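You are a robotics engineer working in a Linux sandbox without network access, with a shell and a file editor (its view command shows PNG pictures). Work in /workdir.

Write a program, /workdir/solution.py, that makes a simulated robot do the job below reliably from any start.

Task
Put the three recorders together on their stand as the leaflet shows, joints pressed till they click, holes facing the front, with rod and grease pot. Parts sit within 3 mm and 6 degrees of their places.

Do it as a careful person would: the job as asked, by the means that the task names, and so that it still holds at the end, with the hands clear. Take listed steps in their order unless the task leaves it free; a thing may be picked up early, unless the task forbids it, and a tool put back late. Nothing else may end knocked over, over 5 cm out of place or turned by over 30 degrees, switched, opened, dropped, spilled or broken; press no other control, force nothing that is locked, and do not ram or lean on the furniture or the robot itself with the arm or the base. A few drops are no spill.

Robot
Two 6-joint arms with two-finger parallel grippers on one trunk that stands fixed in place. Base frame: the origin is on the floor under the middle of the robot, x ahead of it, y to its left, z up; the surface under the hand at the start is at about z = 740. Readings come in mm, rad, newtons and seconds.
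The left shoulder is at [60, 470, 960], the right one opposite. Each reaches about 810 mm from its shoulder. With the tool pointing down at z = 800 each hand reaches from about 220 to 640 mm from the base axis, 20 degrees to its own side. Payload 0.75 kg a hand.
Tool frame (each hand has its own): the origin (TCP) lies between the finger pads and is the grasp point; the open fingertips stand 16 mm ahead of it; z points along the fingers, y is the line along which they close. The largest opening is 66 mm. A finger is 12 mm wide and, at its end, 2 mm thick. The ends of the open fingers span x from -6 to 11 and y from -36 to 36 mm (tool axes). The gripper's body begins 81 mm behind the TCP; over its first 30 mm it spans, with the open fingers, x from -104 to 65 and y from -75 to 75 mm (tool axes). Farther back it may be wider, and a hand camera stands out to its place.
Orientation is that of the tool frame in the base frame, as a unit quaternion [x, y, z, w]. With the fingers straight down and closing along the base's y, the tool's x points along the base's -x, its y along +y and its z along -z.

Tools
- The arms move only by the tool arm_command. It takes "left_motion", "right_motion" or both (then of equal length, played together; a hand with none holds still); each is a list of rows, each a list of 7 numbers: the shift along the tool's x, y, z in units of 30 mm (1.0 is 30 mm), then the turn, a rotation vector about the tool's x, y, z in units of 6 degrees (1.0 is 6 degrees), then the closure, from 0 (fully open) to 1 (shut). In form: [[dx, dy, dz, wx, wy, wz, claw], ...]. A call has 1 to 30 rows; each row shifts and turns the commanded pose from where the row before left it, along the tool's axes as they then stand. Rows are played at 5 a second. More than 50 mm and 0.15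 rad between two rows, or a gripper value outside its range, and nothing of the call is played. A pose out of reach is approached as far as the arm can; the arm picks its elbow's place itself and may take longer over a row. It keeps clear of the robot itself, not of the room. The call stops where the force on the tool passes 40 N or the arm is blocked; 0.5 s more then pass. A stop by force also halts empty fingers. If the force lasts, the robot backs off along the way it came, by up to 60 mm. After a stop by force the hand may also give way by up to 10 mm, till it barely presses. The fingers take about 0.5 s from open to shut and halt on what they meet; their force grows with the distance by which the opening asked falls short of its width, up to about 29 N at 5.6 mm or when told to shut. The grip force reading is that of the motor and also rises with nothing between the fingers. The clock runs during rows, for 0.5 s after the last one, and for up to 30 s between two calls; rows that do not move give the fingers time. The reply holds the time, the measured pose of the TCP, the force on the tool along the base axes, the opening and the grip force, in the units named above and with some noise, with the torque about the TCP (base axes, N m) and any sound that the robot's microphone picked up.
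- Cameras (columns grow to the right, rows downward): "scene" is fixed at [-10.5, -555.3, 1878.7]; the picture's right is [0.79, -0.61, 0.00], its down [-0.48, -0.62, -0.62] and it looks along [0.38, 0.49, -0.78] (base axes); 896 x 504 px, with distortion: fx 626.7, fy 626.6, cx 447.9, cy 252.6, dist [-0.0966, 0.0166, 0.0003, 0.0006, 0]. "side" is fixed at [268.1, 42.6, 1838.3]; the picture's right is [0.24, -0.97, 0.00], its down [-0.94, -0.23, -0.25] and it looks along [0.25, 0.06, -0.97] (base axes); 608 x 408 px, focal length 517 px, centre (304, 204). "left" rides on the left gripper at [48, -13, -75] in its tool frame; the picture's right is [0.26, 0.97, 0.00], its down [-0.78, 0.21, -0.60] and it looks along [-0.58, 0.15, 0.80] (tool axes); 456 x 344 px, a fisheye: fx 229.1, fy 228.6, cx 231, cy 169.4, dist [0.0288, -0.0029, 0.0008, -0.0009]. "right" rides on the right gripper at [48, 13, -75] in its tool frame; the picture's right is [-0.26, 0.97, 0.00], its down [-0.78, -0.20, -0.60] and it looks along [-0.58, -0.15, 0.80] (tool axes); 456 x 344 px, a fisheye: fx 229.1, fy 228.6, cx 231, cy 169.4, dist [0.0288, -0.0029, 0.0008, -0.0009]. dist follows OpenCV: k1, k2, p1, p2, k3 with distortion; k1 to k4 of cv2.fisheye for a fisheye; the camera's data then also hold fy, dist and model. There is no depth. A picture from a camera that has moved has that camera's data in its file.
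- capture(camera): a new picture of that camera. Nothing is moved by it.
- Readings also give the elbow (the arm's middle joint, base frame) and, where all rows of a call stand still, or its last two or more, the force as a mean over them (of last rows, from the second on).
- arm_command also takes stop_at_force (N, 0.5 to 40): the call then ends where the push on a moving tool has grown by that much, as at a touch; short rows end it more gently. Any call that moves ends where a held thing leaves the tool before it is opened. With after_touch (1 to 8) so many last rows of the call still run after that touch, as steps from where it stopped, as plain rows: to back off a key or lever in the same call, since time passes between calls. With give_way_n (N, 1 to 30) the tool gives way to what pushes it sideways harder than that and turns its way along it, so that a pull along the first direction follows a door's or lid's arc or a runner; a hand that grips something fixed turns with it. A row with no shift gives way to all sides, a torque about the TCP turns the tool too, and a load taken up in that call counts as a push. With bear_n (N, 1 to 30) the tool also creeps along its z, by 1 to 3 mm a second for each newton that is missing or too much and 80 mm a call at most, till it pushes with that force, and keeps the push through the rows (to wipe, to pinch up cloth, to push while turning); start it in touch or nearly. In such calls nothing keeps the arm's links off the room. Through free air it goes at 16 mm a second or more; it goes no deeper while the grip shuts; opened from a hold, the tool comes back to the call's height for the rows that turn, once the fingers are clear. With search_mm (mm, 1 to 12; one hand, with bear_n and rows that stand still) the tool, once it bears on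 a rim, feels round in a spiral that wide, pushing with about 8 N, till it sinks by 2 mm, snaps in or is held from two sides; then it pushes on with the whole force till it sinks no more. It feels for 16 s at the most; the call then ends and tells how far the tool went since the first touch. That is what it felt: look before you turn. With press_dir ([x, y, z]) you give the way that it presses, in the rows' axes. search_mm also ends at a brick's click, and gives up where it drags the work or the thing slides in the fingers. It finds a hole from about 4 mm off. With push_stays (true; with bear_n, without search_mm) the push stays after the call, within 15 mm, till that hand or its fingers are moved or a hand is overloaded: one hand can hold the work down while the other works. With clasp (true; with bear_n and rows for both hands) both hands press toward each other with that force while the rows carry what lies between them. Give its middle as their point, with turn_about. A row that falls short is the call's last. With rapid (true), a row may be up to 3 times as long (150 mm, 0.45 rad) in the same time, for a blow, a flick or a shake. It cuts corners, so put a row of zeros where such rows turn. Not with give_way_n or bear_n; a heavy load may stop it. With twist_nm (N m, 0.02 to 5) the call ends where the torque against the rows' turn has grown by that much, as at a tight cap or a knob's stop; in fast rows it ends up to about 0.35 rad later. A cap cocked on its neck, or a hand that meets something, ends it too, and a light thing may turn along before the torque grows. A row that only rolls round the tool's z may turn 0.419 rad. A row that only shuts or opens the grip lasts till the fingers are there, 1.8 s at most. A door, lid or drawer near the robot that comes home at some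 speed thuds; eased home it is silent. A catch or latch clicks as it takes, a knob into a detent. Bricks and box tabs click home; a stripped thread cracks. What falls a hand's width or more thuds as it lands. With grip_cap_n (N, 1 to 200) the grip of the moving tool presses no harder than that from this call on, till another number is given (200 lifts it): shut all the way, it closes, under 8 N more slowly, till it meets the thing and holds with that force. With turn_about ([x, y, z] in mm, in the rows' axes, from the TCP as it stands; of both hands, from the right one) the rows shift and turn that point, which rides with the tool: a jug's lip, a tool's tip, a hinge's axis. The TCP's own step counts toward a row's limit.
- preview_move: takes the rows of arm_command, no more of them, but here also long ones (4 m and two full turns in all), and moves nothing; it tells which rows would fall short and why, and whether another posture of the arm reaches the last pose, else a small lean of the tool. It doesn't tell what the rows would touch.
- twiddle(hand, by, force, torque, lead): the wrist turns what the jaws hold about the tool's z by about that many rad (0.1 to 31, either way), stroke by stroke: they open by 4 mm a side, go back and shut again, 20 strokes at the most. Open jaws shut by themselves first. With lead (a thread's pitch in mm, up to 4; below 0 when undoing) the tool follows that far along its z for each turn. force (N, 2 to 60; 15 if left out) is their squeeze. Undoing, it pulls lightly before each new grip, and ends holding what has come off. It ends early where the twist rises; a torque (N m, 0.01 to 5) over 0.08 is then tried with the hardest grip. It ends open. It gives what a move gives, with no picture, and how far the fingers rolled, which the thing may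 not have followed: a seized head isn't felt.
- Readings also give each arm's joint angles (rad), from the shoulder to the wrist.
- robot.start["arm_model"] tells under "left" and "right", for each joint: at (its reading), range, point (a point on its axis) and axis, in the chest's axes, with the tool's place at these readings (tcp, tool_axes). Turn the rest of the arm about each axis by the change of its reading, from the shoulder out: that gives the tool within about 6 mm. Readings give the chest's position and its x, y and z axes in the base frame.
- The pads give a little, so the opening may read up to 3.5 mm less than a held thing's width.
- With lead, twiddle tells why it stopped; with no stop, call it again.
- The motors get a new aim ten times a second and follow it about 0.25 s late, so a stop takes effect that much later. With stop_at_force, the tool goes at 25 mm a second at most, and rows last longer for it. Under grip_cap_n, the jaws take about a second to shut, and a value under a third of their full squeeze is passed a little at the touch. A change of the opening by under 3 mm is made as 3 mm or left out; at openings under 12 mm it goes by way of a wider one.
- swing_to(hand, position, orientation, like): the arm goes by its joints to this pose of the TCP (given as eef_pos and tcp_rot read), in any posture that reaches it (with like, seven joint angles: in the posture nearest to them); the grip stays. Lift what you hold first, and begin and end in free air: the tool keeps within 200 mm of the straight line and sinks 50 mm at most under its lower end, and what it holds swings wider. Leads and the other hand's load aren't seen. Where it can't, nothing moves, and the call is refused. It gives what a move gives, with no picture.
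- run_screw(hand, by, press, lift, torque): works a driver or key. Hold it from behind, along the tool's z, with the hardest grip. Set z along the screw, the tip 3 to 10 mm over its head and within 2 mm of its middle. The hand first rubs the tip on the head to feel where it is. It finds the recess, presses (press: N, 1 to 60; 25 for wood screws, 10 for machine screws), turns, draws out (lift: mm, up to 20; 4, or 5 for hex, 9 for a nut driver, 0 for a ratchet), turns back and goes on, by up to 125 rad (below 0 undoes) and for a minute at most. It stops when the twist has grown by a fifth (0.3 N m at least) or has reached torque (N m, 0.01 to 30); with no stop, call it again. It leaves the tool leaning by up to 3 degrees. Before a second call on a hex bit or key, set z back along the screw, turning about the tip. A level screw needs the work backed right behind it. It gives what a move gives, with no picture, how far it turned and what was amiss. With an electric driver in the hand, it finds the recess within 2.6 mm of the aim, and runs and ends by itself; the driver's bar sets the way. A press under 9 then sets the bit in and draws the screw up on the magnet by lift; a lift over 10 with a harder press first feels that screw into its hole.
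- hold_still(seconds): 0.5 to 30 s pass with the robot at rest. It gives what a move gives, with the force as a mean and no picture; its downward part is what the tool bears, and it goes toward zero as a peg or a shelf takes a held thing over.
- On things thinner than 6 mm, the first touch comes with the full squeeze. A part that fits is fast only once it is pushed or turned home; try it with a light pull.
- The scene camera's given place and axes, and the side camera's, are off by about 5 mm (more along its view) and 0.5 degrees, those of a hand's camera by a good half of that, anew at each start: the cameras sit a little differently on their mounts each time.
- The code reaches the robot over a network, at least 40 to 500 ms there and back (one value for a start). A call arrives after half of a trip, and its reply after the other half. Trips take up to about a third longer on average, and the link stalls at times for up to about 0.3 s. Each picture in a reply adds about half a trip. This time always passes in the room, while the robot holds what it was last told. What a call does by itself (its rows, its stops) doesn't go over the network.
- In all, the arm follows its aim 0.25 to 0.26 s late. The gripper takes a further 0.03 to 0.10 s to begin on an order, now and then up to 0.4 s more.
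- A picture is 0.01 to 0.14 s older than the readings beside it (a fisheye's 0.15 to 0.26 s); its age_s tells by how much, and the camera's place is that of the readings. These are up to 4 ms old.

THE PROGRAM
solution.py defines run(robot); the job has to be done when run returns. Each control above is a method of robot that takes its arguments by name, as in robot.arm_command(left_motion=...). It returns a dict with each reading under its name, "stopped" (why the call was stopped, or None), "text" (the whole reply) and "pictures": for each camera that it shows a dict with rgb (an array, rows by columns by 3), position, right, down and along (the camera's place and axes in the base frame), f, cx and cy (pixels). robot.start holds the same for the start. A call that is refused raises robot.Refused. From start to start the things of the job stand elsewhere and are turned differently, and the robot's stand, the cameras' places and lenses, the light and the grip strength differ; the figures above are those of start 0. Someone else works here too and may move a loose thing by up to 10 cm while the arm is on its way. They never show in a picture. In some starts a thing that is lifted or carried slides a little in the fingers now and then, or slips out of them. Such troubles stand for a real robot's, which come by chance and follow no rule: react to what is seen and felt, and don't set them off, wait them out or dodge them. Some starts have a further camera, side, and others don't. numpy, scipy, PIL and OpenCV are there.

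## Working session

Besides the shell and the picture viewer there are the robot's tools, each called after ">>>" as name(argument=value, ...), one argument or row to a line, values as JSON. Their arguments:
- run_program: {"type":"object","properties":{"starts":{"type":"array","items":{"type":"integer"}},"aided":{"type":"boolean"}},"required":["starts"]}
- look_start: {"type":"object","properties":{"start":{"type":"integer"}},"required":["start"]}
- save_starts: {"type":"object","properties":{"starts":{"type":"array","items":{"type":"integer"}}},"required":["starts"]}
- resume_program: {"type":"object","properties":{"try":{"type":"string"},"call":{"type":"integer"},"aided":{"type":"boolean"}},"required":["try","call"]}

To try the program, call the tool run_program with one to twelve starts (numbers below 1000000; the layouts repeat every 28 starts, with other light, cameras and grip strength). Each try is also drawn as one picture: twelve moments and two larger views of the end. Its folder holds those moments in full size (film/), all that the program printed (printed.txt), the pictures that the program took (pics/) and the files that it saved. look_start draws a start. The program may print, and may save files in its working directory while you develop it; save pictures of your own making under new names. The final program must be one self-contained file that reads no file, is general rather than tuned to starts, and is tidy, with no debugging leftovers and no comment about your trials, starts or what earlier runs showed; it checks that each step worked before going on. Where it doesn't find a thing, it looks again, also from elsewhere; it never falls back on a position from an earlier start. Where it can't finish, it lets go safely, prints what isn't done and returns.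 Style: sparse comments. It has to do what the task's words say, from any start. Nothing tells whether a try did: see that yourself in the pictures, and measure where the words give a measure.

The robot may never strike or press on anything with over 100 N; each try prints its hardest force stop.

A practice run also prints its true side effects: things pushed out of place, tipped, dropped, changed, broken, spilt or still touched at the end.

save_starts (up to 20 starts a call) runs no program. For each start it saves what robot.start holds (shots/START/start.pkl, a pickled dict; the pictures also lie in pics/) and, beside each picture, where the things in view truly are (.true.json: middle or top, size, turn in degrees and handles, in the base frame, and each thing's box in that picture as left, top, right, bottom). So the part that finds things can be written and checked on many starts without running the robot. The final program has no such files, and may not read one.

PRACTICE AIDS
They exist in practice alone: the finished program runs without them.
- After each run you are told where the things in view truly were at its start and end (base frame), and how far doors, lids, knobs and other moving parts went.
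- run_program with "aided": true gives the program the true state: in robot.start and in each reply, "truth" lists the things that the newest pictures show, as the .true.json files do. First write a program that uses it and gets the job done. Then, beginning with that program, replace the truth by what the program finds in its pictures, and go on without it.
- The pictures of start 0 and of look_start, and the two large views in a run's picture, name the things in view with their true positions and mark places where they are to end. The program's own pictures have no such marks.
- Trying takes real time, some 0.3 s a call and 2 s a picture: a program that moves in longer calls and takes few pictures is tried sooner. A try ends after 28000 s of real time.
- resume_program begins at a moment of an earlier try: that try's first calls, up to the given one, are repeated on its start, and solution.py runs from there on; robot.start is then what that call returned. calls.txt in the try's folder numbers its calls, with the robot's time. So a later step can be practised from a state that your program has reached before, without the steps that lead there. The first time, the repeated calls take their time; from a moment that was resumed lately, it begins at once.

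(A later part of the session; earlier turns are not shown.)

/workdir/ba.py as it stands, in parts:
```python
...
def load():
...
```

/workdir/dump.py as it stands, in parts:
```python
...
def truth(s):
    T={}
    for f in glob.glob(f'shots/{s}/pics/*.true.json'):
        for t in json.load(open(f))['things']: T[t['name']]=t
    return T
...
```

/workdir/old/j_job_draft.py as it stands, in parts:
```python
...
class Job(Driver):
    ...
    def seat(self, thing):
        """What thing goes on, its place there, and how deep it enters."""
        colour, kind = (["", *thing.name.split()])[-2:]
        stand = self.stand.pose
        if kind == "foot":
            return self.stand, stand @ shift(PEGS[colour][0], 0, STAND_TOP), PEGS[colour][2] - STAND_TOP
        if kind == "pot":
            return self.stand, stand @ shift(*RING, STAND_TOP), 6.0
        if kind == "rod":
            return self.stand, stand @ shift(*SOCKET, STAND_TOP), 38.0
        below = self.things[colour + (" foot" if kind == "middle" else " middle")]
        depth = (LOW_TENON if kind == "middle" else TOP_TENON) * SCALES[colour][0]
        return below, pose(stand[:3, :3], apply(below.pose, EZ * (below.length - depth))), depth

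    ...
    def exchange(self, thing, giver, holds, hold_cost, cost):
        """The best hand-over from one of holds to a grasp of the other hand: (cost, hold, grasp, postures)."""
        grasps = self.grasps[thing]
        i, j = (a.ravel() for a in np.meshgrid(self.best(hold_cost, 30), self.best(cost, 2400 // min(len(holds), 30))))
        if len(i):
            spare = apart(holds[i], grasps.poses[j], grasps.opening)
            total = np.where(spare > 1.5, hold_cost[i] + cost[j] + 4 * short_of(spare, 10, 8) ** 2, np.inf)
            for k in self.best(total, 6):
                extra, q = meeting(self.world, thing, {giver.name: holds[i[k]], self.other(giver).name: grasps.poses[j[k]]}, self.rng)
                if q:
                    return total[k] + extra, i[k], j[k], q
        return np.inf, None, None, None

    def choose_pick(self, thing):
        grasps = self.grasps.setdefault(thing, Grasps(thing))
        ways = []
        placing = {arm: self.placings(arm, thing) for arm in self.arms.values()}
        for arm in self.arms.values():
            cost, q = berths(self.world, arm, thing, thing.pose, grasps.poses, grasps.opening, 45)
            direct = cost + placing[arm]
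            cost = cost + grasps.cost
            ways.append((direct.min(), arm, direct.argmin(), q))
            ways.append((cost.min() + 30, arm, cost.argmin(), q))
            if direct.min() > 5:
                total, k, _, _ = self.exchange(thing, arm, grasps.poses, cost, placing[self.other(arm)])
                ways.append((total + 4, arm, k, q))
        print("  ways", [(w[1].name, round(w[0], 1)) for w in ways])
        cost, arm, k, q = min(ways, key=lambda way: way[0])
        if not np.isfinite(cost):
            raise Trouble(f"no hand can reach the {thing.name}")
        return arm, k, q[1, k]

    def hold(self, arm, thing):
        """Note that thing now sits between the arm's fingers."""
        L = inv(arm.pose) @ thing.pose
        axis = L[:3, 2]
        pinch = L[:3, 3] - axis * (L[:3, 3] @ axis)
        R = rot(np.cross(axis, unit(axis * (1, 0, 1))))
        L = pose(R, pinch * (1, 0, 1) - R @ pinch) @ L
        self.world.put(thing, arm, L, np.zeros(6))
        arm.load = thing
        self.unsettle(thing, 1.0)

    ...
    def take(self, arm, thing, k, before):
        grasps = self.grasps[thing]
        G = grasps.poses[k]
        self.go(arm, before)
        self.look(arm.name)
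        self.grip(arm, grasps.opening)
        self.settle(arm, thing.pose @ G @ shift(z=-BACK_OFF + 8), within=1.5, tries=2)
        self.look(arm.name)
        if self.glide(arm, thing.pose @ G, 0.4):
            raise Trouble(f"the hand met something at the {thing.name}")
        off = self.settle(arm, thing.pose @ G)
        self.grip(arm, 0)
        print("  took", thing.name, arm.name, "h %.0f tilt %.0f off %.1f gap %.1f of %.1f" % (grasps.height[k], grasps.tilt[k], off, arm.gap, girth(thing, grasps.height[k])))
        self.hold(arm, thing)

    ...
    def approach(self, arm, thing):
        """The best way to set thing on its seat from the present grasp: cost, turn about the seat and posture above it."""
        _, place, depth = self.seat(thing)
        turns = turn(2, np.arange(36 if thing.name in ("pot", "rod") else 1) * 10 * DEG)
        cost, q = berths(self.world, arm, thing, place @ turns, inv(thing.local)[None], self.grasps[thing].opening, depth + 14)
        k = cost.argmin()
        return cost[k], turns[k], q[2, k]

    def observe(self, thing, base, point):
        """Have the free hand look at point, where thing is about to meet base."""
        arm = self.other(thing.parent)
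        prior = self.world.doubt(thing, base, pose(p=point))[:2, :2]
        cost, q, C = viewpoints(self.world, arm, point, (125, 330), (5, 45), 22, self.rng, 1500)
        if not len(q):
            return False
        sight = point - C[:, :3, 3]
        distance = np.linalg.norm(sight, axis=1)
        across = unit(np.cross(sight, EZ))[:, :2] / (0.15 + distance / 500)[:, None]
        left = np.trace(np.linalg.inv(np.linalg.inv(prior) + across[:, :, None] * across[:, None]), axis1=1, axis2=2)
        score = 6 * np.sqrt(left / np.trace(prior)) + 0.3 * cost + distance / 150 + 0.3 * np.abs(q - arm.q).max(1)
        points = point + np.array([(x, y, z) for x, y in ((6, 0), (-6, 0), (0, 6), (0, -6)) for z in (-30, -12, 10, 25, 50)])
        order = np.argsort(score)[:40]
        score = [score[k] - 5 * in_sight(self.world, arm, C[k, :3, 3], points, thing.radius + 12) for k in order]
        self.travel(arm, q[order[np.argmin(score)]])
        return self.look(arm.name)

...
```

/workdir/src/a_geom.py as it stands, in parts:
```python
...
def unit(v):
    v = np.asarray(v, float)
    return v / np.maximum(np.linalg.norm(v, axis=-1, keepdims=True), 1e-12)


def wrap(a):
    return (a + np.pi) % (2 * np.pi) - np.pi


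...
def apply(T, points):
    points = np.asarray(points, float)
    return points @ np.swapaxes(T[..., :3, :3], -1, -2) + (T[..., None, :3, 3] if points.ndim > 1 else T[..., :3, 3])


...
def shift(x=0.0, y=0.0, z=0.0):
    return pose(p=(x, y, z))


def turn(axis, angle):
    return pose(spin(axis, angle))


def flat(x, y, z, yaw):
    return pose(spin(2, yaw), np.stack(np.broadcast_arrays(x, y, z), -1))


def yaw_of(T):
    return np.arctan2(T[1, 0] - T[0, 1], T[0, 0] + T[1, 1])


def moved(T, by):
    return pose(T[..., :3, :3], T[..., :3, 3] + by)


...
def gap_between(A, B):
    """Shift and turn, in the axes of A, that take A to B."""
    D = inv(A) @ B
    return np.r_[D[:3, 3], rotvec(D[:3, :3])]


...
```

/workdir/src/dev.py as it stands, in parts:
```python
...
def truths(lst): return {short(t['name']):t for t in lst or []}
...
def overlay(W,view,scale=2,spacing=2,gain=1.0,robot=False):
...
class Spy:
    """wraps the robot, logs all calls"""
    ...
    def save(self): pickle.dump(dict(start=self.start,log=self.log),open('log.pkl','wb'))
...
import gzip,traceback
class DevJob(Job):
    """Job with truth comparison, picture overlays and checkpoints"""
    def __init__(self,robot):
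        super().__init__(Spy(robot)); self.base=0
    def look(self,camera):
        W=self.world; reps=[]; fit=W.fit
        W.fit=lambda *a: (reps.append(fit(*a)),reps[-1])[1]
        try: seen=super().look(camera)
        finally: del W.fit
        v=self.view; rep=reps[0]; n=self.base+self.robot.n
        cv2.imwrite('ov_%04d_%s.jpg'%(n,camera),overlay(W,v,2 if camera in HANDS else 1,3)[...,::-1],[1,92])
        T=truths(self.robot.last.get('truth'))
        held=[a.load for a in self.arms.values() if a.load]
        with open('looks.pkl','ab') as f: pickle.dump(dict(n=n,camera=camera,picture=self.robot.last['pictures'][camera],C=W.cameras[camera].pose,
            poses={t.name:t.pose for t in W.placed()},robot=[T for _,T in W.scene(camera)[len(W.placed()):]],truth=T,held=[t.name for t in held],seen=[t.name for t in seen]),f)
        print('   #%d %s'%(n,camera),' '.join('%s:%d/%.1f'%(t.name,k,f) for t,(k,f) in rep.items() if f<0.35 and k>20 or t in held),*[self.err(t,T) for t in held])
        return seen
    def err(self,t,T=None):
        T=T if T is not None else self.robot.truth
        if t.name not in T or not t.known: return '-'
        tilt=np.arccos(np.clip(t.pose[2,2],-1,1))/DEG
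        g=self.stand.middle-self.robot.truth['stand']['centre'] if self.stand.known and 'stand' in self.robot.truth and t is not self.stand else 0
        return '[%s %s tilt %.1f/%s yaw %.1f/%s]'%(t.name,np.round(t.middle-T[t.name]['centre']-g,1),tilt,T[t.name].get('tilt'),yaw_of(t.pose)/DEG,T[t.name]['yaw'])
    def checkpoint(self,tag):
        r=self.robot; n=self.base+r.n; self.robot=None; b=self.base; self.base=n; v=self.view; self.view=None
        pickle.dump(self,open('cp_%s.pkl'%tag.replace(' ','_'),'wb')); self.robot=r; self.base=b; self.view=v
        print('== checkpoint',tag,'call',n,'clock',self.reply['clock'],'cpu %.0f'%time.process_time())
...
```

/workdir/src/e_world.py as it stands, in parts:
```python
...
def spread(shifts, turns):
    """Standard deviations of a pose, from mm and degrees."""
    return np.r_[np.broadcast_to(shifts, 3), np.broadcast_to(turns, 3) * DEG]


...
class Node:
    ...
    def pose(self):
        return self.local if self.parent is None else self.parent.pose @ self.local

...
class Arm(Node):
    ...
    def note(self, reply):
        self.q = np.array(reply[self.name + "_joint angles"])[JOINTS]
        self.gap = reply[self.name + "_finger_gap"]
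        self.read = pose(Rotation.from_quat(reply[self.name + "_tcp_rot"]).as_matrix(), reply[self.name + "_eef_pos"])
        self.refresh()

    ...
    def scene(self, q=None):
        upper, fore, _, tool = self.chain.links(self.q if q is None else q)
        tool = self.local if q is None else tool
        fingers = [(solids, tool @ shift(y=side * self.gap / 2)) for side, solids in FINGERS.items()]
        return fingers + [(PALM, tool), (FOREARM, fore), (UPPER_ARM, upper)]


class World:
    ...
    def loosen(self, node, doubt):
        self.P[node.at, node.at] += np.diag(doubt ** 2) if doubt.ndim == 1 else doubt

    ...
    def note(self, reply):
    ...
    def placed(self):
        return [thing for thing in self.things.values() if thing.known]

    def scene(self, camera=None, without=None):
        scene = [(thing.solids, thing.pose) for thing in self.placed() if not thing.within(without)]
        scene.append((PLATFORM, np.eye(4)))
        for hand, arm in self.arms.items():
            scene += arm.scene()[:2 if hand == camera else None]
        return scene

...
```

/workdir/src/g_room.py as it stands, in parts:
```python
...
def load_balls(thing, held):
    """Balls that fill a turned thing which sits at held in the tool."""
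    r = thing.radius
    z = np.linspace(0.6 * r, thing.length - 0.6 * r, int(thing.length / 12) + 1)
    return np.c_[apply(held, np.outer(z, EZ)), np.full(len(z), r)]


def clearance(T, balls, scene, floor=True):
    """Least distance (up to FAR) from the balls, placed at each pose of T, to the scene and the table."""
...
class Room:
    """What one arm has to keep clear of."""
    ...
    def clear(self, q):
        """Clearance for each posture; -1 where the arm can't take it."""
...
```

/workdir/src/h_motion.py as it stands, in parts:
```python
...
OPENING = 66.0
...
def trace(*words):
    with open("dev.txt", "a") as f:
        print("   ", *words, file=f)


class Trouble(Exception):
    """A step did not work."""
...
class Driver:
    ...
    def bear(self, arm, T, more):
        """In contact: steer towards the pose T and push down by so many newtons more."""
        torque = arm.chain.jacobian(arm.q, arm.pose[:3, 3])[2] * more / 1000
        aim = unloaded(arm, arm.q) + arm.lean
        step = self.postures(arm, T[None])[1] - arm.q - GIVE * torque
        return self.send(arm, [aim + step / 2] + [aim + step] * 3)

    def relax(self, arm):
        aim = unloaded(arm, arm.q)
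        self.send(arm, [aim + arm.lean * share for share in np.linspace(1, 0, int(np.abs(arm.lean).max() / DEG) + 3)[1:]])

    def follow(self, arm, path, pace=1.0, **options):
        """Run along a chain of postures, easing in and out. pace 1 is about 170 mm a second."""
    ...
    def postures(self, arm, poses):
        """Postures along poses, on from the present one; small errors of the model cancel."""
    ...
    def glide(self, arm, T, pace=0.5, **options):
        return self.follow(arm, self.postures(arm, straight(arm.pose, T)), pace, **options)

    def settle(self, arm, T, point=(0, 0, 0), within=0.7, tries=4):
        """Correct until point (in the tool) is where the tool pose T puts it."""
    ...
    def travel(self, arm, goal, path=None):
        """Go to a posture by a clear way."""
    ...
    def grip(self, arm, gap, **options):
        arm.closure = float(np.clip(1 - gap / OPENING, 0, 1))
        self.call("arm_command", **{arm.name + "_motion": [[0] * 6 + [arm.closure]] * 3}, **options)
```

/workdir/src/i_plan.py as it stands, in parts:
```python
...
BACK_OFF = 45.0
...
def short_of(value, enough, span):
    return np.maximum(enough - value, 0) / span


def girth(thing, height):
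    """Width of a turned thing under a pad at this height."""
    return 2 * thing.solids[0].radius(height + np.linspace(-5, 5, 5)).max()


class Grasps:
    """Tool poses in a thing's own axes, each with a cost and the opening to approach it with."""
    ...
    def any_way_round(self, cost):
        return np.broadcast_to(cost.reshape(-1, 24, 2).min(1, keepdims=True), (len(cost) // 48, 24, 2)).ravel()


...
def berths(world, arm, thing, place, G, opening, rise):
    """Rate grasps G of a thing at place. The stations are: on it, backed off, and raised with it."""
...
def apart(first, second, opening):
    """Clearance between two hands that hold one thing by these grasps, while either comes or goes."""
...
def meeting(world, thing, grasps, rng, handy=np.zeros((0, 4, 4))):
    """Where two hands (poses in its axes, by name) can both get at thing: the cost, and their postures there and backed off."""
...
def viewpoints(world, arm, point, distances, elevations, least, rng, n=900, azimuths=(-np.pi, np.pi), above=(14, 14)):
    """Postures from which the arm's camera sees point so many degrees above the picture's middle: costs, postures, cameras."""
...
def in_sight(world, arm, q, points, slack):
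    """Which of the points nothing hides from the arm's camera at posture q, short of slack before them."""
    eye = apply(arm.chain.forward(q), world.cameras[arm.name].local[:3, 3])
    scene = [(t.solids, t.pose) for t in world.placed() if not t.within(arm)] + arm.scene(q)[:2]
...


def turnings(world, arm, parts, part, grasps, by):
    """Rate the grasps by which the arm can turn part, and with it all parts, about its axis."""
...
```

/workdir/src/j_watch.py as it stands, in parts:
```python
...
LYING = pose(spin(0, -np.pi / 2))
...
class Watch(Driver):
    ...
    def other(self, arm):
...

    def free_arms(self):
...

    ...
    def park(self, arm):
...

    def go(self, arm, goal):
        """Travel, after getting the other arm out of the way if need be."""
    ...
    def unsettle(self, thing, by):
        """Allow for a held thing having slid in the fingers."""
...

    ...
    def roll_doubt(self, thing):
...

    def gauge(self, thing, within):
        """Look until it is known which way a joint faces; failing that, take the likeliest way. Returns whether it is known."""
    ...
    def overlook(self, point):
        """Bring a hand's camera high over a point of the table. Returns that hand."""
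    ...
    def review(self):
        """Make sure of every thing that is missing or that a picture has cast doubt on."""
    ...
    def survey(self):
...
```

```bash
cd /workdir; cat > src/k_job.py <<'E'
from j_watch import *

# ---------------------------------------------------------------- the job

SIZES = ("black", "cream", "brown")
ORDER = [c + " foot" for c in SIZES] + ["pot"] + [c + " middle" for c in SIZES] + ["rod"] + [c + " head" for c in SIZES]


class Job(Watch):

    def __init__(self, robot):
        super().__init__(robot)
        self.grasps = {self.things[name]: Grasps(self.things[name]) for name in ORDER}
        self.done = []

    def seat(self, thing):
        """What thing goes on, its place there, and how deep it enters."""
        stand = self.stand.pose
        if thing.kind == "foot":
            return self.stand, stand @ shift(PEGS[thing.colour][0], 0, STAND_TOP), PEGS[thing.colour][2] - STAND_TOP
        if thing.kind == "pot":
            return self.stand, stand @ shift(*RING, STAND_TOP), 6.0
        if thing.kind == "rod":
            return self.stand, stand @ shift(*SOCKET, STAND_TOP), 38.0
        below = self.things[thing.colour + (" foot" if thing.kind == "middle" else " middle")]
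        depth = (LOW_TENON if thing.kind == "middle" else TOP_TENON) * SCALES[thing.colour][0]
        return below, pose(stand[:3, :3], apply(below.pose, EZ * (below.length - depth))), depth

    def placings(self, arm, thing):
        """The cost of setting thing on its seat with each of its grasps."""
        grasps = self.grasps[thing]
        _, place, depth = self.seat(thing)
        cost = berths(self.world, arm, thing, place, grasps.poses, grasps.opening, depth + 20)[0] + grasps.cost
        if thing.kind == "foot":
            return np.minimum(cost, grasps.any_way_round(cost) + 4)
        return cost if thing.colour in SIZES else grasps.any_way_round(cost)

    def best(self, cost, n):
        order = np.argsort(cost + self.rng.uniform(0, 1.0, len(cost)))[:n]
        return order[np.isfinite(cost[order])]

    def exchange(self, thing, giver, holds, hold_cost, cost):
        """The best hand-over from one of holds to a grasp of the other hand: (cost, hold, grasp, postures)."""
        grasps = self.grasps[thing]
        i, j = (a.ravel() for a in np.meshgrid(self.best(hold_cost, 30), self.best(cost, 2400 // min(len(holds), 30))))
        if len(i):
            spare = apart(holds[i], grasps.poses[j], grasps.opening)
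            total = np.where(spare > 1.5, hold_cost[i] + cost[j] + 4 * short_of(spare, 10, 8) ** 2, np.inf)
            for k in self.best(total, 8):
                extra, q = meeting(self.world, thing, {giver.name: holds[i[k]], self.other(giver).name: grasps.poses[j[k]]}, self.rng)
                if q:
                    return total[k] + extra, i[k], j[k], q
        return np.inf, None, None, None

    def choose_pick(self, thing):
        grasps, ways = self.grasps[thing], []
        placing = {arm: self.placings(arm, thing) for arm in self.arms.values()}
        for arm in self.arms.values():
            cost, q = berths(self.world, arm, thing, thing.pose, grasps.poses, grasps.opening, 45)
            cost = cost + self.rng.uniform(0, 0.3, len(cost))
            direct = cost + placing[arm]
            cost = cost + grasps.cost
            ways.append((direct.min(), arm, direct.argmin(), q))
            ways.append((cost.min() + 30, arm, cost.argmin(), q))
            if direct.min() > 5:
                total, k, _, _ = self.exchange(thing, arm, grasps.poses, cost, placing[self.other(arm)])
                ways.append((total + 4, arm, k, q))
        trace("ways", *[f"{w[1].name[0]} {w[0]:.1f}" for w in ways])
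        cost, arm, k, q = min(ways, key=lambda way: way[0])
        if not np.isfinite(cost):
            raise Trouble(f"no hand can reach the {thing.name}")
        return arm, k, q[1, k]

    def hold(self, arm, thing):
        """Note that thing now sits between the arm's fingers."""
        L = inv(arm.pose) @ thing.pose
        axis = L[:3, 2]
        pinch = L[:3, 3] - axis * (L[:3, 3] @ axis) if abs(axis[2]) < 0.9 else L[:3, 3] - axis * L[2, 3] / axis[2]
        R = rot(np.cross(axis, unit(axis * (1, 0, 1))))
        roll = self.world.doubt(thing, arm, thing.pose)[5, 5]
        self.world.put(thing, arm, pose(R, pinch * (1, 0, 1) - R @ pinch) @ L, np.r_[np.zeros(5), np.sqrt(roll)])
        arm.load, arm.span = thing, arm.gap
        self.unsettle(thing, 1.0)

    def close_in(self, arm, thing, k, before):
        """Bring the open fingers round thing, and shut them."""
        grasps, expected = self.grasps[thing], thing.pose
        self.go(arm, before)
        self.grip(arm, grasps.opening)
        for back in (BACK_OFF - 8, 0):
            seen = thing in self.look(arm.name)
            change = gap_between(expected, thing.pose) / spread(15, 20) if thing.known else np.ones(6)
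            if np.abs(change).max() >= 1 or thing.doubted or thing.parent and thing.parent.solids and thing.parent.doubted:
                raise Trouble(f"the {thing.name} is not where it was")
            T = thing.pose @ grasps.poses[k]
            if back:
                self.settle(arm, T @ shift(z=-back), within=1.5, tries=2)
        if not seen:
            trace("UNSEEN", thing.name)
        if self.glide(arm, T, 0.4):
            self.glide(arm, arm.pose @ shift(z=-BACK_OFF))
            raise Trouble(f"the hand met something at the {thing.name}")
        off = self.settle(arm, T)
        self.grip(arm, 0)
        width = girth(thing, grasps.height[k])
        trace("took", thing.name, arm.name, "h %.0f tilt %.0f off %.1f gap %.1f of %.1f" % (grasps.height[k], grasps.tilt[k], off, arm.gap, width))
        if not max(width - 7, 0.25 * width) < arm.gap < width + 3:
            self.let_go(arm, thing)
            self.world.loosen(thing, spread(3, 1))
            raise Trouble(f"the fingers missed the {thing.name}")

    def let_go(self, arm, thing):
        arm.load = None
        self.grip(arm, self.grasps[thing].opening)
        self.glide(arm, arm.pose @ shift(z=-BACK_OFF), 0.5)
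        self.grip(arm, OPENING)

    def pick(self, thing):
        if thing.parent is None:
            arm = self.overlook(thing.middle)
            if arm:
                self.look(arm.name)
            self.review()
            if thing.colour in SIZES and thing.pose[2, 2] > 0.9:
                self.gauge(thing, 3 * DEG)
        self.review()
        arm, k, before = self.choose_pick(thing)
        self.close_in(arm, thing, k, before)
        thing.home = thing.pose
        self.hold(arm, thing)
        self.glide(arm, moved(arm.pose, EZ * 45), 0.4)
        self.look(arm.name)

    def hand_over(self, thing, k, q):
        giver = thing.parent
        taker = self.other(giver)
        self.go(giver, q[giver.name][0])
        self.unsettle(thing, 1.0)
        self.look(giver.name)
        self.close_in(taker, thing, k, q[taker.name][1])
        self.hold(taker, thing)
        self.let_go(giver, thing)
        self.look(giver.name)
        self.look(taker.name)

    def approach(self, thing):
        """The best way to set thing on its seat from the present grasp: cost, turn about the seat and posture above it."""
        _, place, depth = self.seat(thing)
        angles = wrap(np.arange(1 if thing.kind in ("middle", "head") else 36) * 10 * DEG)
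        cost, q = berths(self.world, thing.parent, thing, place @ turn(2, angles), inv(thing.local)[None], self.grasps[thing].opening, depth + 14)
        if thing.kind == "foot":
            cost = cost + 3 * (angles != 0) + np.abs(angles) / 2
        k = cost.argmin()
        return cost[k], turn(2, angles[k]), q[2, k]

    def regrasp(self, thing):
        """Pass thing from hand to hand until it is held so that it can be set on its seat."""
        grasps = self.grasps[thing]
        for passes in range(4):
            giver, direct = thing.parent, self.approach(thing)[0]
            if direct < 7 + 3 * passes:
                return
            held = (giver, inv(thing.local)[None], np.zeros(1))
            cost, _, k, q = self.exchange(thing, *held, self.placings(self.other(giver), thing))
            trace("regrasp", thing.name, "direct %.1f over %.1f" % (direct, cost))
            if direct < cost + 4:
                return
            if q is None:
                back = grasps.poses[self.best(self.placings(giver, thing), 12)]
                some = self.best(grasps.cost, 300)
                i, j = (a.ravel() for a in np.meshgrid(np.arange(len(back)), some))
                cost = np.full(len(grasps.cost), np.inf)
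                if len(back):
                    room = apart(back[i], grasps.poses[j], grasps.opening).reshape(len(some), -1)
                    cost[some] = grasps.cost[some] + 6 * np.mean(room < 8, 1)
                _, _, k, q = self.exchange(thing, *held, cost)
            if q is not None:
                self.hand_over(thing, k, q)
        if not np.isfinite(self.approach(thing)[0]):
            self.set_down(thing)
            raise Trouble(f"no grasp lets a hand set the {thing.name} in its place")

    def set_down(self, thing):
        """Put a held thing back where it came from, or else on a free spot of the table."""
        arm, opening = thing.parent, self.grasps[thing].opening
        x, y, yaw, roll = self.rng.uniform((300, -400, -np.pi, -np.pi), (650, 600, np.pi, np.pi), (4000, 4)).T
        upright = (self.rng.random(len(x)) < 0.5 * thing.stands)[:, None, None]
        resting = np.where(upright, np.eye(4), shift(0, -thing.length / 2, thing.radius) @ LYING)
        places = np.r_[[thing.home], flat(x, y, TABLE_Z, yaw) @ resting @ turn(2, roll)]
        free = clearance(places[1:], load_balls(thing, np.eye(4)), Room(self.world, arm, alone=True).scene, floor=False) > 30
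        cost, q = berths(self.world, arm, thing, places, inv(thing.local)[None], opening, 45)
        cost = cost + np.r_[0, np.where(free, 10 + 10 * (thing.stands & ~upright.ravel()), np.inf)]
        k = cost.argmin()
        if not np.isfinite(cost[k]):
            raise Trouble(f"no place to put down the {thing.name}")
        self.go(arm, q[2, k])
        self.glide(arm, places[k] @ inv(thing.local), 0.25)
        self.settle(arm, places[k] @ inv(thing.local), tries=2)
        self.world.put(thing, None, places[k], spread(3, 2))
        thing.fallen = True
        self.let_go(arm, thing)

    def observe(self, thing, base, point):
        """Have the free hand look at point, where thing is about to meet base."""
        arm = self.other(thing.parent)
        prior = self.world.doubt(thing, base, pose(p=point))[:2, :2]
        cost, q, C = viewpoints(self.world, arm, point, (110, 330), (5, 45), 22, self.rng, 2000, above=(0, 22))
        if not len(q):
            return
        sight = point - C[:, :3, 3]
        distance = np.linalg.norm(sight, axis=1)
        across = unit(np.cross(sight, EZ))[:, :2] / (0.15 + distance / 500)[:, None]
        left = np.trace(np.linalg.inv(np.linalg.inv(prior) + across[:, :, None] * across[:, None]), axis1=1, axis2=2)
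        score = 6 * np.sqrt(left / np.trace(prior)) + 0.3 * cost + distance / 150 + 0.3 * np.abs(q - arm.q).max(1)
        points = point + np.array([(x, y, z) for x, y in ((6, 0), (-6, 0), (0, 6), (0, -6)) for z in (-30, -12, 10, 25, 50)])
        order = np.argsort(score)[:40]
        score = [score[k] - 5 * in_sight(self.world, arm, q[k], points, thing.radius + 12).mean() for k in order]
        self.travel(arm, q[order[np.argmin(score)]])
        self.look(arm.name)

    def line_up(self, thing):
        """Bring thing just above its seat. Returns its place."""
        arm, expected = thing.parent, self.stand.pose
        cost, around, above = self.approach(thing)

        def check():
            if self.stand.doubted or np.abs(gap_between(expected, self.stand.pose) / spread(8, 5)).max() > 1:
                raise Trouble("the stand is not where it was")

        self.go(arm, above)
        self.unsettle(thing, 1.5)
        self.look(arm.name)
        check()
        if thing.kind in ("middle", "head") or thing.kind == "foot" and thing.belief is None and around[0, 0] == 1:
            found = self.gauge(thing, 1.4 * DEG)
            check()
            if not found or abs(wrap(yaw_of(thing.pose) - yaw_of(expected))) > 25 * DEG:
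                raise Trouble(f"the {thing.name} faces another way")
        for k in range(5):
            base, place, depth = self.seat(thing)
            self.settle(arm, place @ around @ shift(z=depth + 9) @ inv(thing.local), thing.local[:3, 3], within=2.5)
            mouth = apply(place, EZ * (depth + 3))
            doubt = np.sqrt(np.linalg.eigvalsh(self.world.doubt(thing, base, pose(p=mouth))[:2, :2]))
            trace("doubt", doubt, "roll %.1f" % (self.roll_doubt(thing) / DEG))
            if k and doubt[1] < 0.5 or k == 4:
                break
            self.observe(thing, base, mouth)
            check()
        self.settle(arm, place @ around @ shift(z=depth + 3) @ inv(thing.local), thing.local[:3, 3], within=0.5)
        return place @ around

    def insert(self, thing):
        arm, place = thing.parent, self.line_up(thing)
        base, _, depth = self.seat(thing)

        def at(z):
            return place @ shift(z=z) @ inv(thing.local)

        def height():
            return apply(inv(place), thing.pose[:3, 3])[2]

        self.heard.clear()
        self.glide(arm, at(max(depth - 7, 0)), 0.15)
        trace("entered %.1f of %.1f" % (height(), depth), apply(inv(place), thing.pose[:3, 3])[:2], self.reply[arm.name + "_force"])
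        if thing.kind in ("middle", "head"):
            if depth > 13 and height() < depth - 3:
                self.glide(arm, at(5), 0.15)
            for k in range(14):
                force = self.reply.get(arm.name + "_mean force", EZ)[2]
                if "snap" in str(self.heard) or force > 33 or height() < -10 or k > 3 and height() > depth - 2:
                    break
                self.bear(arm, at(height()), 3)
            trace("pressed", k, self.heard, force, "%.1f" % height())
            seated = "snap" in str(self.heard)
        else:
            if height() > depth - 3:
                self.bear(arm, at(height()), 3)
            if height() < depth - 3:
                self.glide(arm, at(-0.5), 0.25)
                for _ in range(2):
                    if height() > 1.0:
                        self.bear(arm, at(height() - 1), 2)
            trace("lowered %.1f" % height(), self.reply[arm.name + "_force"])
            seated = height() < 3
        self.relax(arm)
        if not seated:
            self.glide(arm, moved(arm.pose, EZ * (depth + 14 - height())), 0.25)
            self.unsettle(thing, 2.0)
            raise Trouble(f"the {thing.name} did not go home")
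        self.seated(thing)
        self.let_go(arm, thing)
        self.look(arm.name)

    def seated(self, thing):
        base, place, _ = self.seat(thing)
        roll = np.sqrt(self.world.doubt(thing, self.stand, thing.pose)[5, 5] + (2 * DEG) ** 2)
        local = flat(*apply(inv(base.pose), place[:3, 3]), yaw_of(inv(base.pose) @ thing.pose))
        self.world.put(thing, base, local, np.r_[spread((0.6, 0.6, 0.2) if base is self.stand else 0.2, 0.3)[:5], roll])
        self.world.loosen(self.stand, spread((0.3, 0.3, 0), (0, 0, 0.1)))
        if base is not self.stand:
            self.world.loosen(self.things[thing.colour + " foot"], spread((0.5, 0.5, 0), (0.3, 0.3, 2)))
        self.done.append(thing)

    def swivel(self, parts, by):
        """Turn what stands on a peg, as far towards by as a hand can in one go."""
        for by in [by / n for n in (1, 2, 4) if n == 1 or abs(by / n) > 10 * DEG]:
            ways = [(cost.min(), arm, part, cost.argmin(), q) for arm in self.free_arms() for part in parts
                    for cost, q in [turnings(self.world, arm, parts, part, self.grasps[part], by)]]
            cost, arm, part, k, q = min(ways, key=lambda way: way[0])
            if cost < 9:
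                break
        trace("swivel", part.name, "by %.1f cost %.1f" % (by / DEG, cost))
        if not np.isfinite(cost):
            raise Trouble(f"no hand can turn the {part.name}")
        self.close_in(arm, part, k, q[k])
        before, axis = arm.pose, pose(p=parts[0].pose[:3, 3])
        poses = axis @ turn(2, np.linspace(0, by, int(abs(by) / 0.05) + 2)) @ inv(axis) @ before
        try:
            self.follow(arm, self.postures(arm, poses), 0.4)
            self.settle(arm, poses[-1], within=0.5, tries=2)
        finally:
            turned = yaw_of(arm.pose @ inv(before))
            trace("turned %.1f" % (turned / DEG))
            parts[0].local = parts[0].local @ turn(2, turned)
            self.world.loosen(parts[0], spread((0.6, 0.6, 0), (0.1, 0.1, 2 + abs(turned))))
            self.let_go(arm, part)
        self.look(arm.name)

    def askew(self, parts):
        return wrap(np.array([yaw_of(part.pose) for part in parts]) - yaw_of(self.stand.pose))

    def trim(self, colour):
        """Turn a recorder, as far as it is built, until its holes face the front."""
        parts = [thing for thing in self.done if thing.colour == colour]
        for _ in range(12):
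            try:
                self.review()
                found = all([self.gauge(part, 1.2 * DEG) for part in parts])
                off = self.askew(parts)
                by = -(off.max() + off.min()) / 2
                trace("askew", colour, off / DEG, found, [round(self.roll_doubt(p) / DEG, 1) for p in parts])
                if found and (abs(by) < 1.5 * DEG or np.abs(off).max() < (2.2 if len(parts) < 3 else 3) * DEG):
                    return
                self.swivel(parts, by if found or abs(by) > 20 * DEG else 60 * DEG)
            except Trouble as trouble:
                print(trouble)

    def install(self, thing):
        for _ in range(8):
            try:
                self.review()
                if thing.parent not in self.arms.values():
                    self.pick(thing)
                self.regrasp(thing)
                self.insert(thing)
            except Trouble as trouble:
                print(trouble)
            if thing in self.done:
                return
        raise Trouble(f"gave up on the {thing.name}")

    def assemble(self):
        for name in ORDER:
            thing = self.things[name]
            if thing not in self.done:
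                self.install(thing)
                if thing.colour in SIZES:
                    self.trim(thing.colour)
                self.checkpoint(name)

    def withdraw(self):
        """Put down what the hands still hold, and take them clear."""
        for arm in self.arms.values():
            try:
                if arm.load is not None:
                    self.set_down(arm.load)
            except Trouble as trouble:
                print(trouble)
        for arm in list(self.arms.values()) * 2:
            try:
                self.park(arm)
            except Trouble as trouble:
                print(trouble)

    def report(self):
        left = [name for name in ORDER if self.things[name] not in self.done]
        crooked = [t.name for t in self.done if t.colour in SIZES and (t.belief is not None or abs(self.askew([t])[0]) > 6 * DEG)]
        if left:
            print("Not in place:", ", ".join(left))
        if crooked:
            print("Holes not facing the front:", ", ".join(crooked))
        if not left and not crooked:
            print("All three recorders, the rod and the pot are in place.")


def run(robot):
    job = Job(robot)
    try:
        job.survey()
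        job.assemble()
    except Trouble as trouble:
        print(trouble)
    job.withdraw()
    job.report()
E
python3 - <<'E'
s=open('/workdir/src/dev.py').read()
a=s.index("class DevJob")
s=s[:a]+'''import k_job,j_watch
def tprint(*w): print(*w); trace('!!',*w)
k_job.print=j_watch.print=tprint
class DevJob(Job):
    """Job with truth comparison, picture overlays and checkpoints"""
    def __init__(self,robot):
        super().__init__(Spy(robot)); self.base=0
    def look(self,camera):
        W=self.world; reps=[]; fit=W.fit
        W.fit=lambda *a: (reps.append(fit(*a)),reps[-1])[1]
        try: seen=super().look(camera)
        finally: del W.fit
        v=self.view; rep=reps[0]; n=self.base+self.robot.n
        cv2.imwrite('ov_%04d_%s.jpg'%(n,camera),overlay(W,v,2 if camera in HANDS else 1,3)[...,::-1],[1,85])
        T=truths(self.robot.last.get('truth'))
        held=[a.load for a in self.arms.values() if a.load]
        with open('looks.pkl','ab') as f: pickle.dump(dict(n=n,camera=camera,picture=self.robot.last['pictures'][camera],C=W.cameras[camera].pose,
            poses={t.name:t.pose for t in W.placed()},robot=[T for _,T in W.scene(camera)[len(W.placed()):]],truth=T,held=[t.name for t in held],seen=[t.name for t in seen]),f)
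        trace('#%d %s'%(n,camera),' '.join('%s:%d/%.1f'%(t.name,k,f) for t,(k,f) in rep.items() if f<0.35 and k>20 or t in held),*[self.err(t,T) for t in held])
        return seen
    def err(self,t,T=None):
        T=T if T is not None else self.robot.truth
        if t.name not in T or not t.known: return '-'
        tilt=np.arccos(np.clip(t.pose[2,2],-1,1))/DEG
        g=self.stand.middle-self.robot.truth['stand']['centre'] if self.stand.known and 'stand' in self.robot.truth and t is not self.stand else 0
        return '[%s %s tilt %.1f/%s yaw %.1f/%s]'%(t.name,np.round(t.middle-T[t.name]['centre']-g,1),tilt,T[t.name].get('tilt'),yaw_of(t.pose)/DEG,T[t.name].get('yaw'))
    def checkpoint(self,tag):
        r=self.robot; n=self.base+r.n; self.robot=None; b=self.base; self.base=n; v=self.view; self.view=None; rp=self.reply; self.reply={}
        pickle.dump(self,open('cp_%s.pkl'%tag.replace(' ','_'),'wb')); self.robot=r; self.base=b; self.view=v; self.reply=rp
        trace('== checkpoint',tag,'call',n,'clock',self.reply['clock'],'cpu %.0f'%time.process_time(),self.err(self.stand),*[self.err(t) for t in self.done if t.colour==tag.split()[0]])
def resume(robot,path):
    J=pickle.load(open(path,'rb')); J.robot=Spy(robot); J.reply=robot.start; J.world.note(robot.start); return J
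def full(robot,path=None,stop=None):
    J=resume(robot,path) if path else DevJob(robot)
    if stop: k_job.ORDER=ORDER[:ORDER.index(stop)+1]
    try:
        try:
            if not path: J.survey(); J.checkpoint('survey')
            J.assemble()
        except Trouble as e: tprint(e)
        J.withdraw(); J.report()
    except Exception: traceback.print_exc(file=sys.stdout); trace(traceback.format_exc())
    finally: J.robot.save()
def looks(path):
    with open(path+'/looks.pkl','rb') as f:
        while True:
            try: yield pickle.load(f)
            except EOFError: return
'''
open('/workdir/src/dev.py','w').write(s)
E
cat > solution.py <<'E'
import sys; sys.path.insert(0,'/workdir/src')
from dev import *
def run(robot): full(robot)
E
python3 -c "import solution"
```

```text
(no output)
```

>>> run_program(
  starts=[0,1],
  aided=true,
)

```text
start 0: the program ran to its end; ended at 1222 s after 690 calls; force stops 0; side effects: none; picture: runs/016_start0/film.png
truly, at the start (base frame, mm): recorder stand middle [470.0, 157.0, 783.0], turned -101.0 degrees; brown foot joint middle [461.0, -270.0, 792.0], turned -98.0 degrees; cream foot joint middle [351.0, 530.0, 776.0], turned 124.0 degrees; black foot joint middle [536.0, -286.0, 767.0], turned 34.0 degrees; cleaning rod middle [531.0, -207.0, 772.0], turned -89.0 degrees; cork grease pot middle [441.0, 605.0, 750.0], turned -79.0 degrees; brown middle joint middle [530.0, -97.0, 772.0], turned -89.0 degrees; brown head joint middle [532.0, 476.0, 772.0], turned -85.0 degrees; cream middle joint middle [530.0, -152.0, 772.0], turned -89.0 degrees; cream head joint middle [544.0, 341.0, 772.0], turned -85.0 degrees; black middle joint middle [529.0, -43.0, 772.0], turned -89.0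 degrees; black head joint middle [538.0, 406.0, 772.0], turned -85.0 degrees; long felted rest middle [533.0, -121.0, 756.0], turned -89.0 degrees; short felted rest middle [538.0, 408.0, 755.0], turned -85.0 degrees
truly, at the end (base frame, mm): recorder stand middle [470.0, 156.0, 783.0], turned -101.0 degrees; brown foot joint middle [486.0, 243.0, 816.0], turned -100.0 degrees; cream foot joint middle [473.0, 172.0, 800.0], turned -102.0 degrees; black foot joint middle [462.0, 111.0, 791.0], turned -102.0 degrees; cleaning rod middle [480.0, 52.0, 877.0], turned -45.0 degrees; cork grease pot middle [429.0, 64.0, 774.0], turned -99.0 degrees; brown middle joint middle [486.0, 243.0, 967.0], turned -97.0 degrees; brown head joint middle [487.0, 243.0, 1148.0], turned -99.0 degrees; cream middle joint middle [473.0, 172.0, 904.0], turned -102.0 degrees; cream head joint middle [472.0, 171.0, 1029.0], turned -101.0 degrees; black middle joint middle [462.0, 111.0, 869.0], turned -100.0 degrees; black head joint middle [462.0, 111.0, 964.0], turned -100.0 degrees
the stand is not where it was
the stand is not where it was
arm_command was refused: row 14 steps farther than a row can; nothing moved
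no clear way for the right arm
arm_command was refused: row 1 steps farther than a row can; nothing moved
All three recorders, the rod and the pot are in place.

start 1: the program ran to its end; ended at 388 s after 231 calls; force stops 0; side effects: none; picture: runs/016_start1/film.png
truly, at the start (base frame, mm): recorder stand middle [438.0, 157.0, 783.0], turned -29.0 degrees; brown foot joint middle [444.0, -247.0, 792.0], turned 167.0 degrees; cream foot joint middle [404.0, 571.0, 776.0], turned -133.0 degrees; black foot joint middle [519.0, -294.0, 767.0], turned -127.0 degrees; cleaning rod middle [425.0, -180.0, 772.0], turned -87.0 degrees; cork grease pot middle [610.0, 569.0, 750.0], turned -94.0 degrees; brown middle joint middle [420.0, -71.0, 772.0], turned -87.0 degrees; brown head joint middle [440.0, 463.0, 772.0], turned -119.0 degrees; cream middle joint middle [422.0, -126.0, 772.0], turned -87.0 degrees; cream head joint middle [375.0, 345.0, 772.0], turned -119.0 degrees; black middle joint middle [417.0, -16.0, 772.0], turned -87.0 degrees; black head joint middle [406.0, 402.0, 772.0], turned -119.0 degrees; long felted rest middle [424.0, -94.0, 756.0], turned -87.0 degrees; short felted rest middle [407.0, 404.0, 755.0], turned -119.0 degrees
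truly, at the end (base frame, mm): recorder stand middle [438.0, 157.0, 783.0], turned -29.0 degrees; brown foot joint middle [444.0, -247.0, 792.0], turned 167.0 degrees; cream foot joint middle [404.0, 571.0, 776.0], turned -133.0 degrees; black foot joint middle [513.0, -304.0, 767.0], turned -140.0 degrees; cleaning rod middle [425.0, -180.0, 772.0], turned -87.0 degrees; cork grease pot middle [610.0, 569.0, 750.0], turned -94.0 degrees; brown middle joint middle [420.0, -71.0, 772.0], turned -87.0 degrees; brown head joint middle [440.0, 463.0, 772.0], turned -119.0 degrees; cream middle joint middle [422.0, -126.0, 772.0], turned -87.0 degrees; cream head joint middle [375.0, 345.0, 772.0], turned -119.0 degrees; black middle joint middle [417.0, -16.0, 772.0], turned -87.0 degrees; black head joint middle [406.0, 402.0, 772.0], turned -119.0 degrees; short felted rest middle [407.0, 404.0, 755.0], turned -119.0 degrees; long felted rest middle [424.0, -94.0, 756.0], turned -87.0 degrees
no grasp lets a hand set the black foot in its place
no grasp lets a hand set the black foot in its place
no grasp lets a hand set the black foot in its place
no grasp lets a hand set the black foot in its place
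no grasp lets a hand set the black foot in its place
no grasp lets a hand set the black foot in its place
no grasp lets a hand set the black foot in its place
no grasp lets a hand set the black foot in its place
gave up on the black foot
Not in place: black foot, cream foot, brown foot, pot, black middle, cream middle, brown middle, rod, black head, cream head, brown head
```

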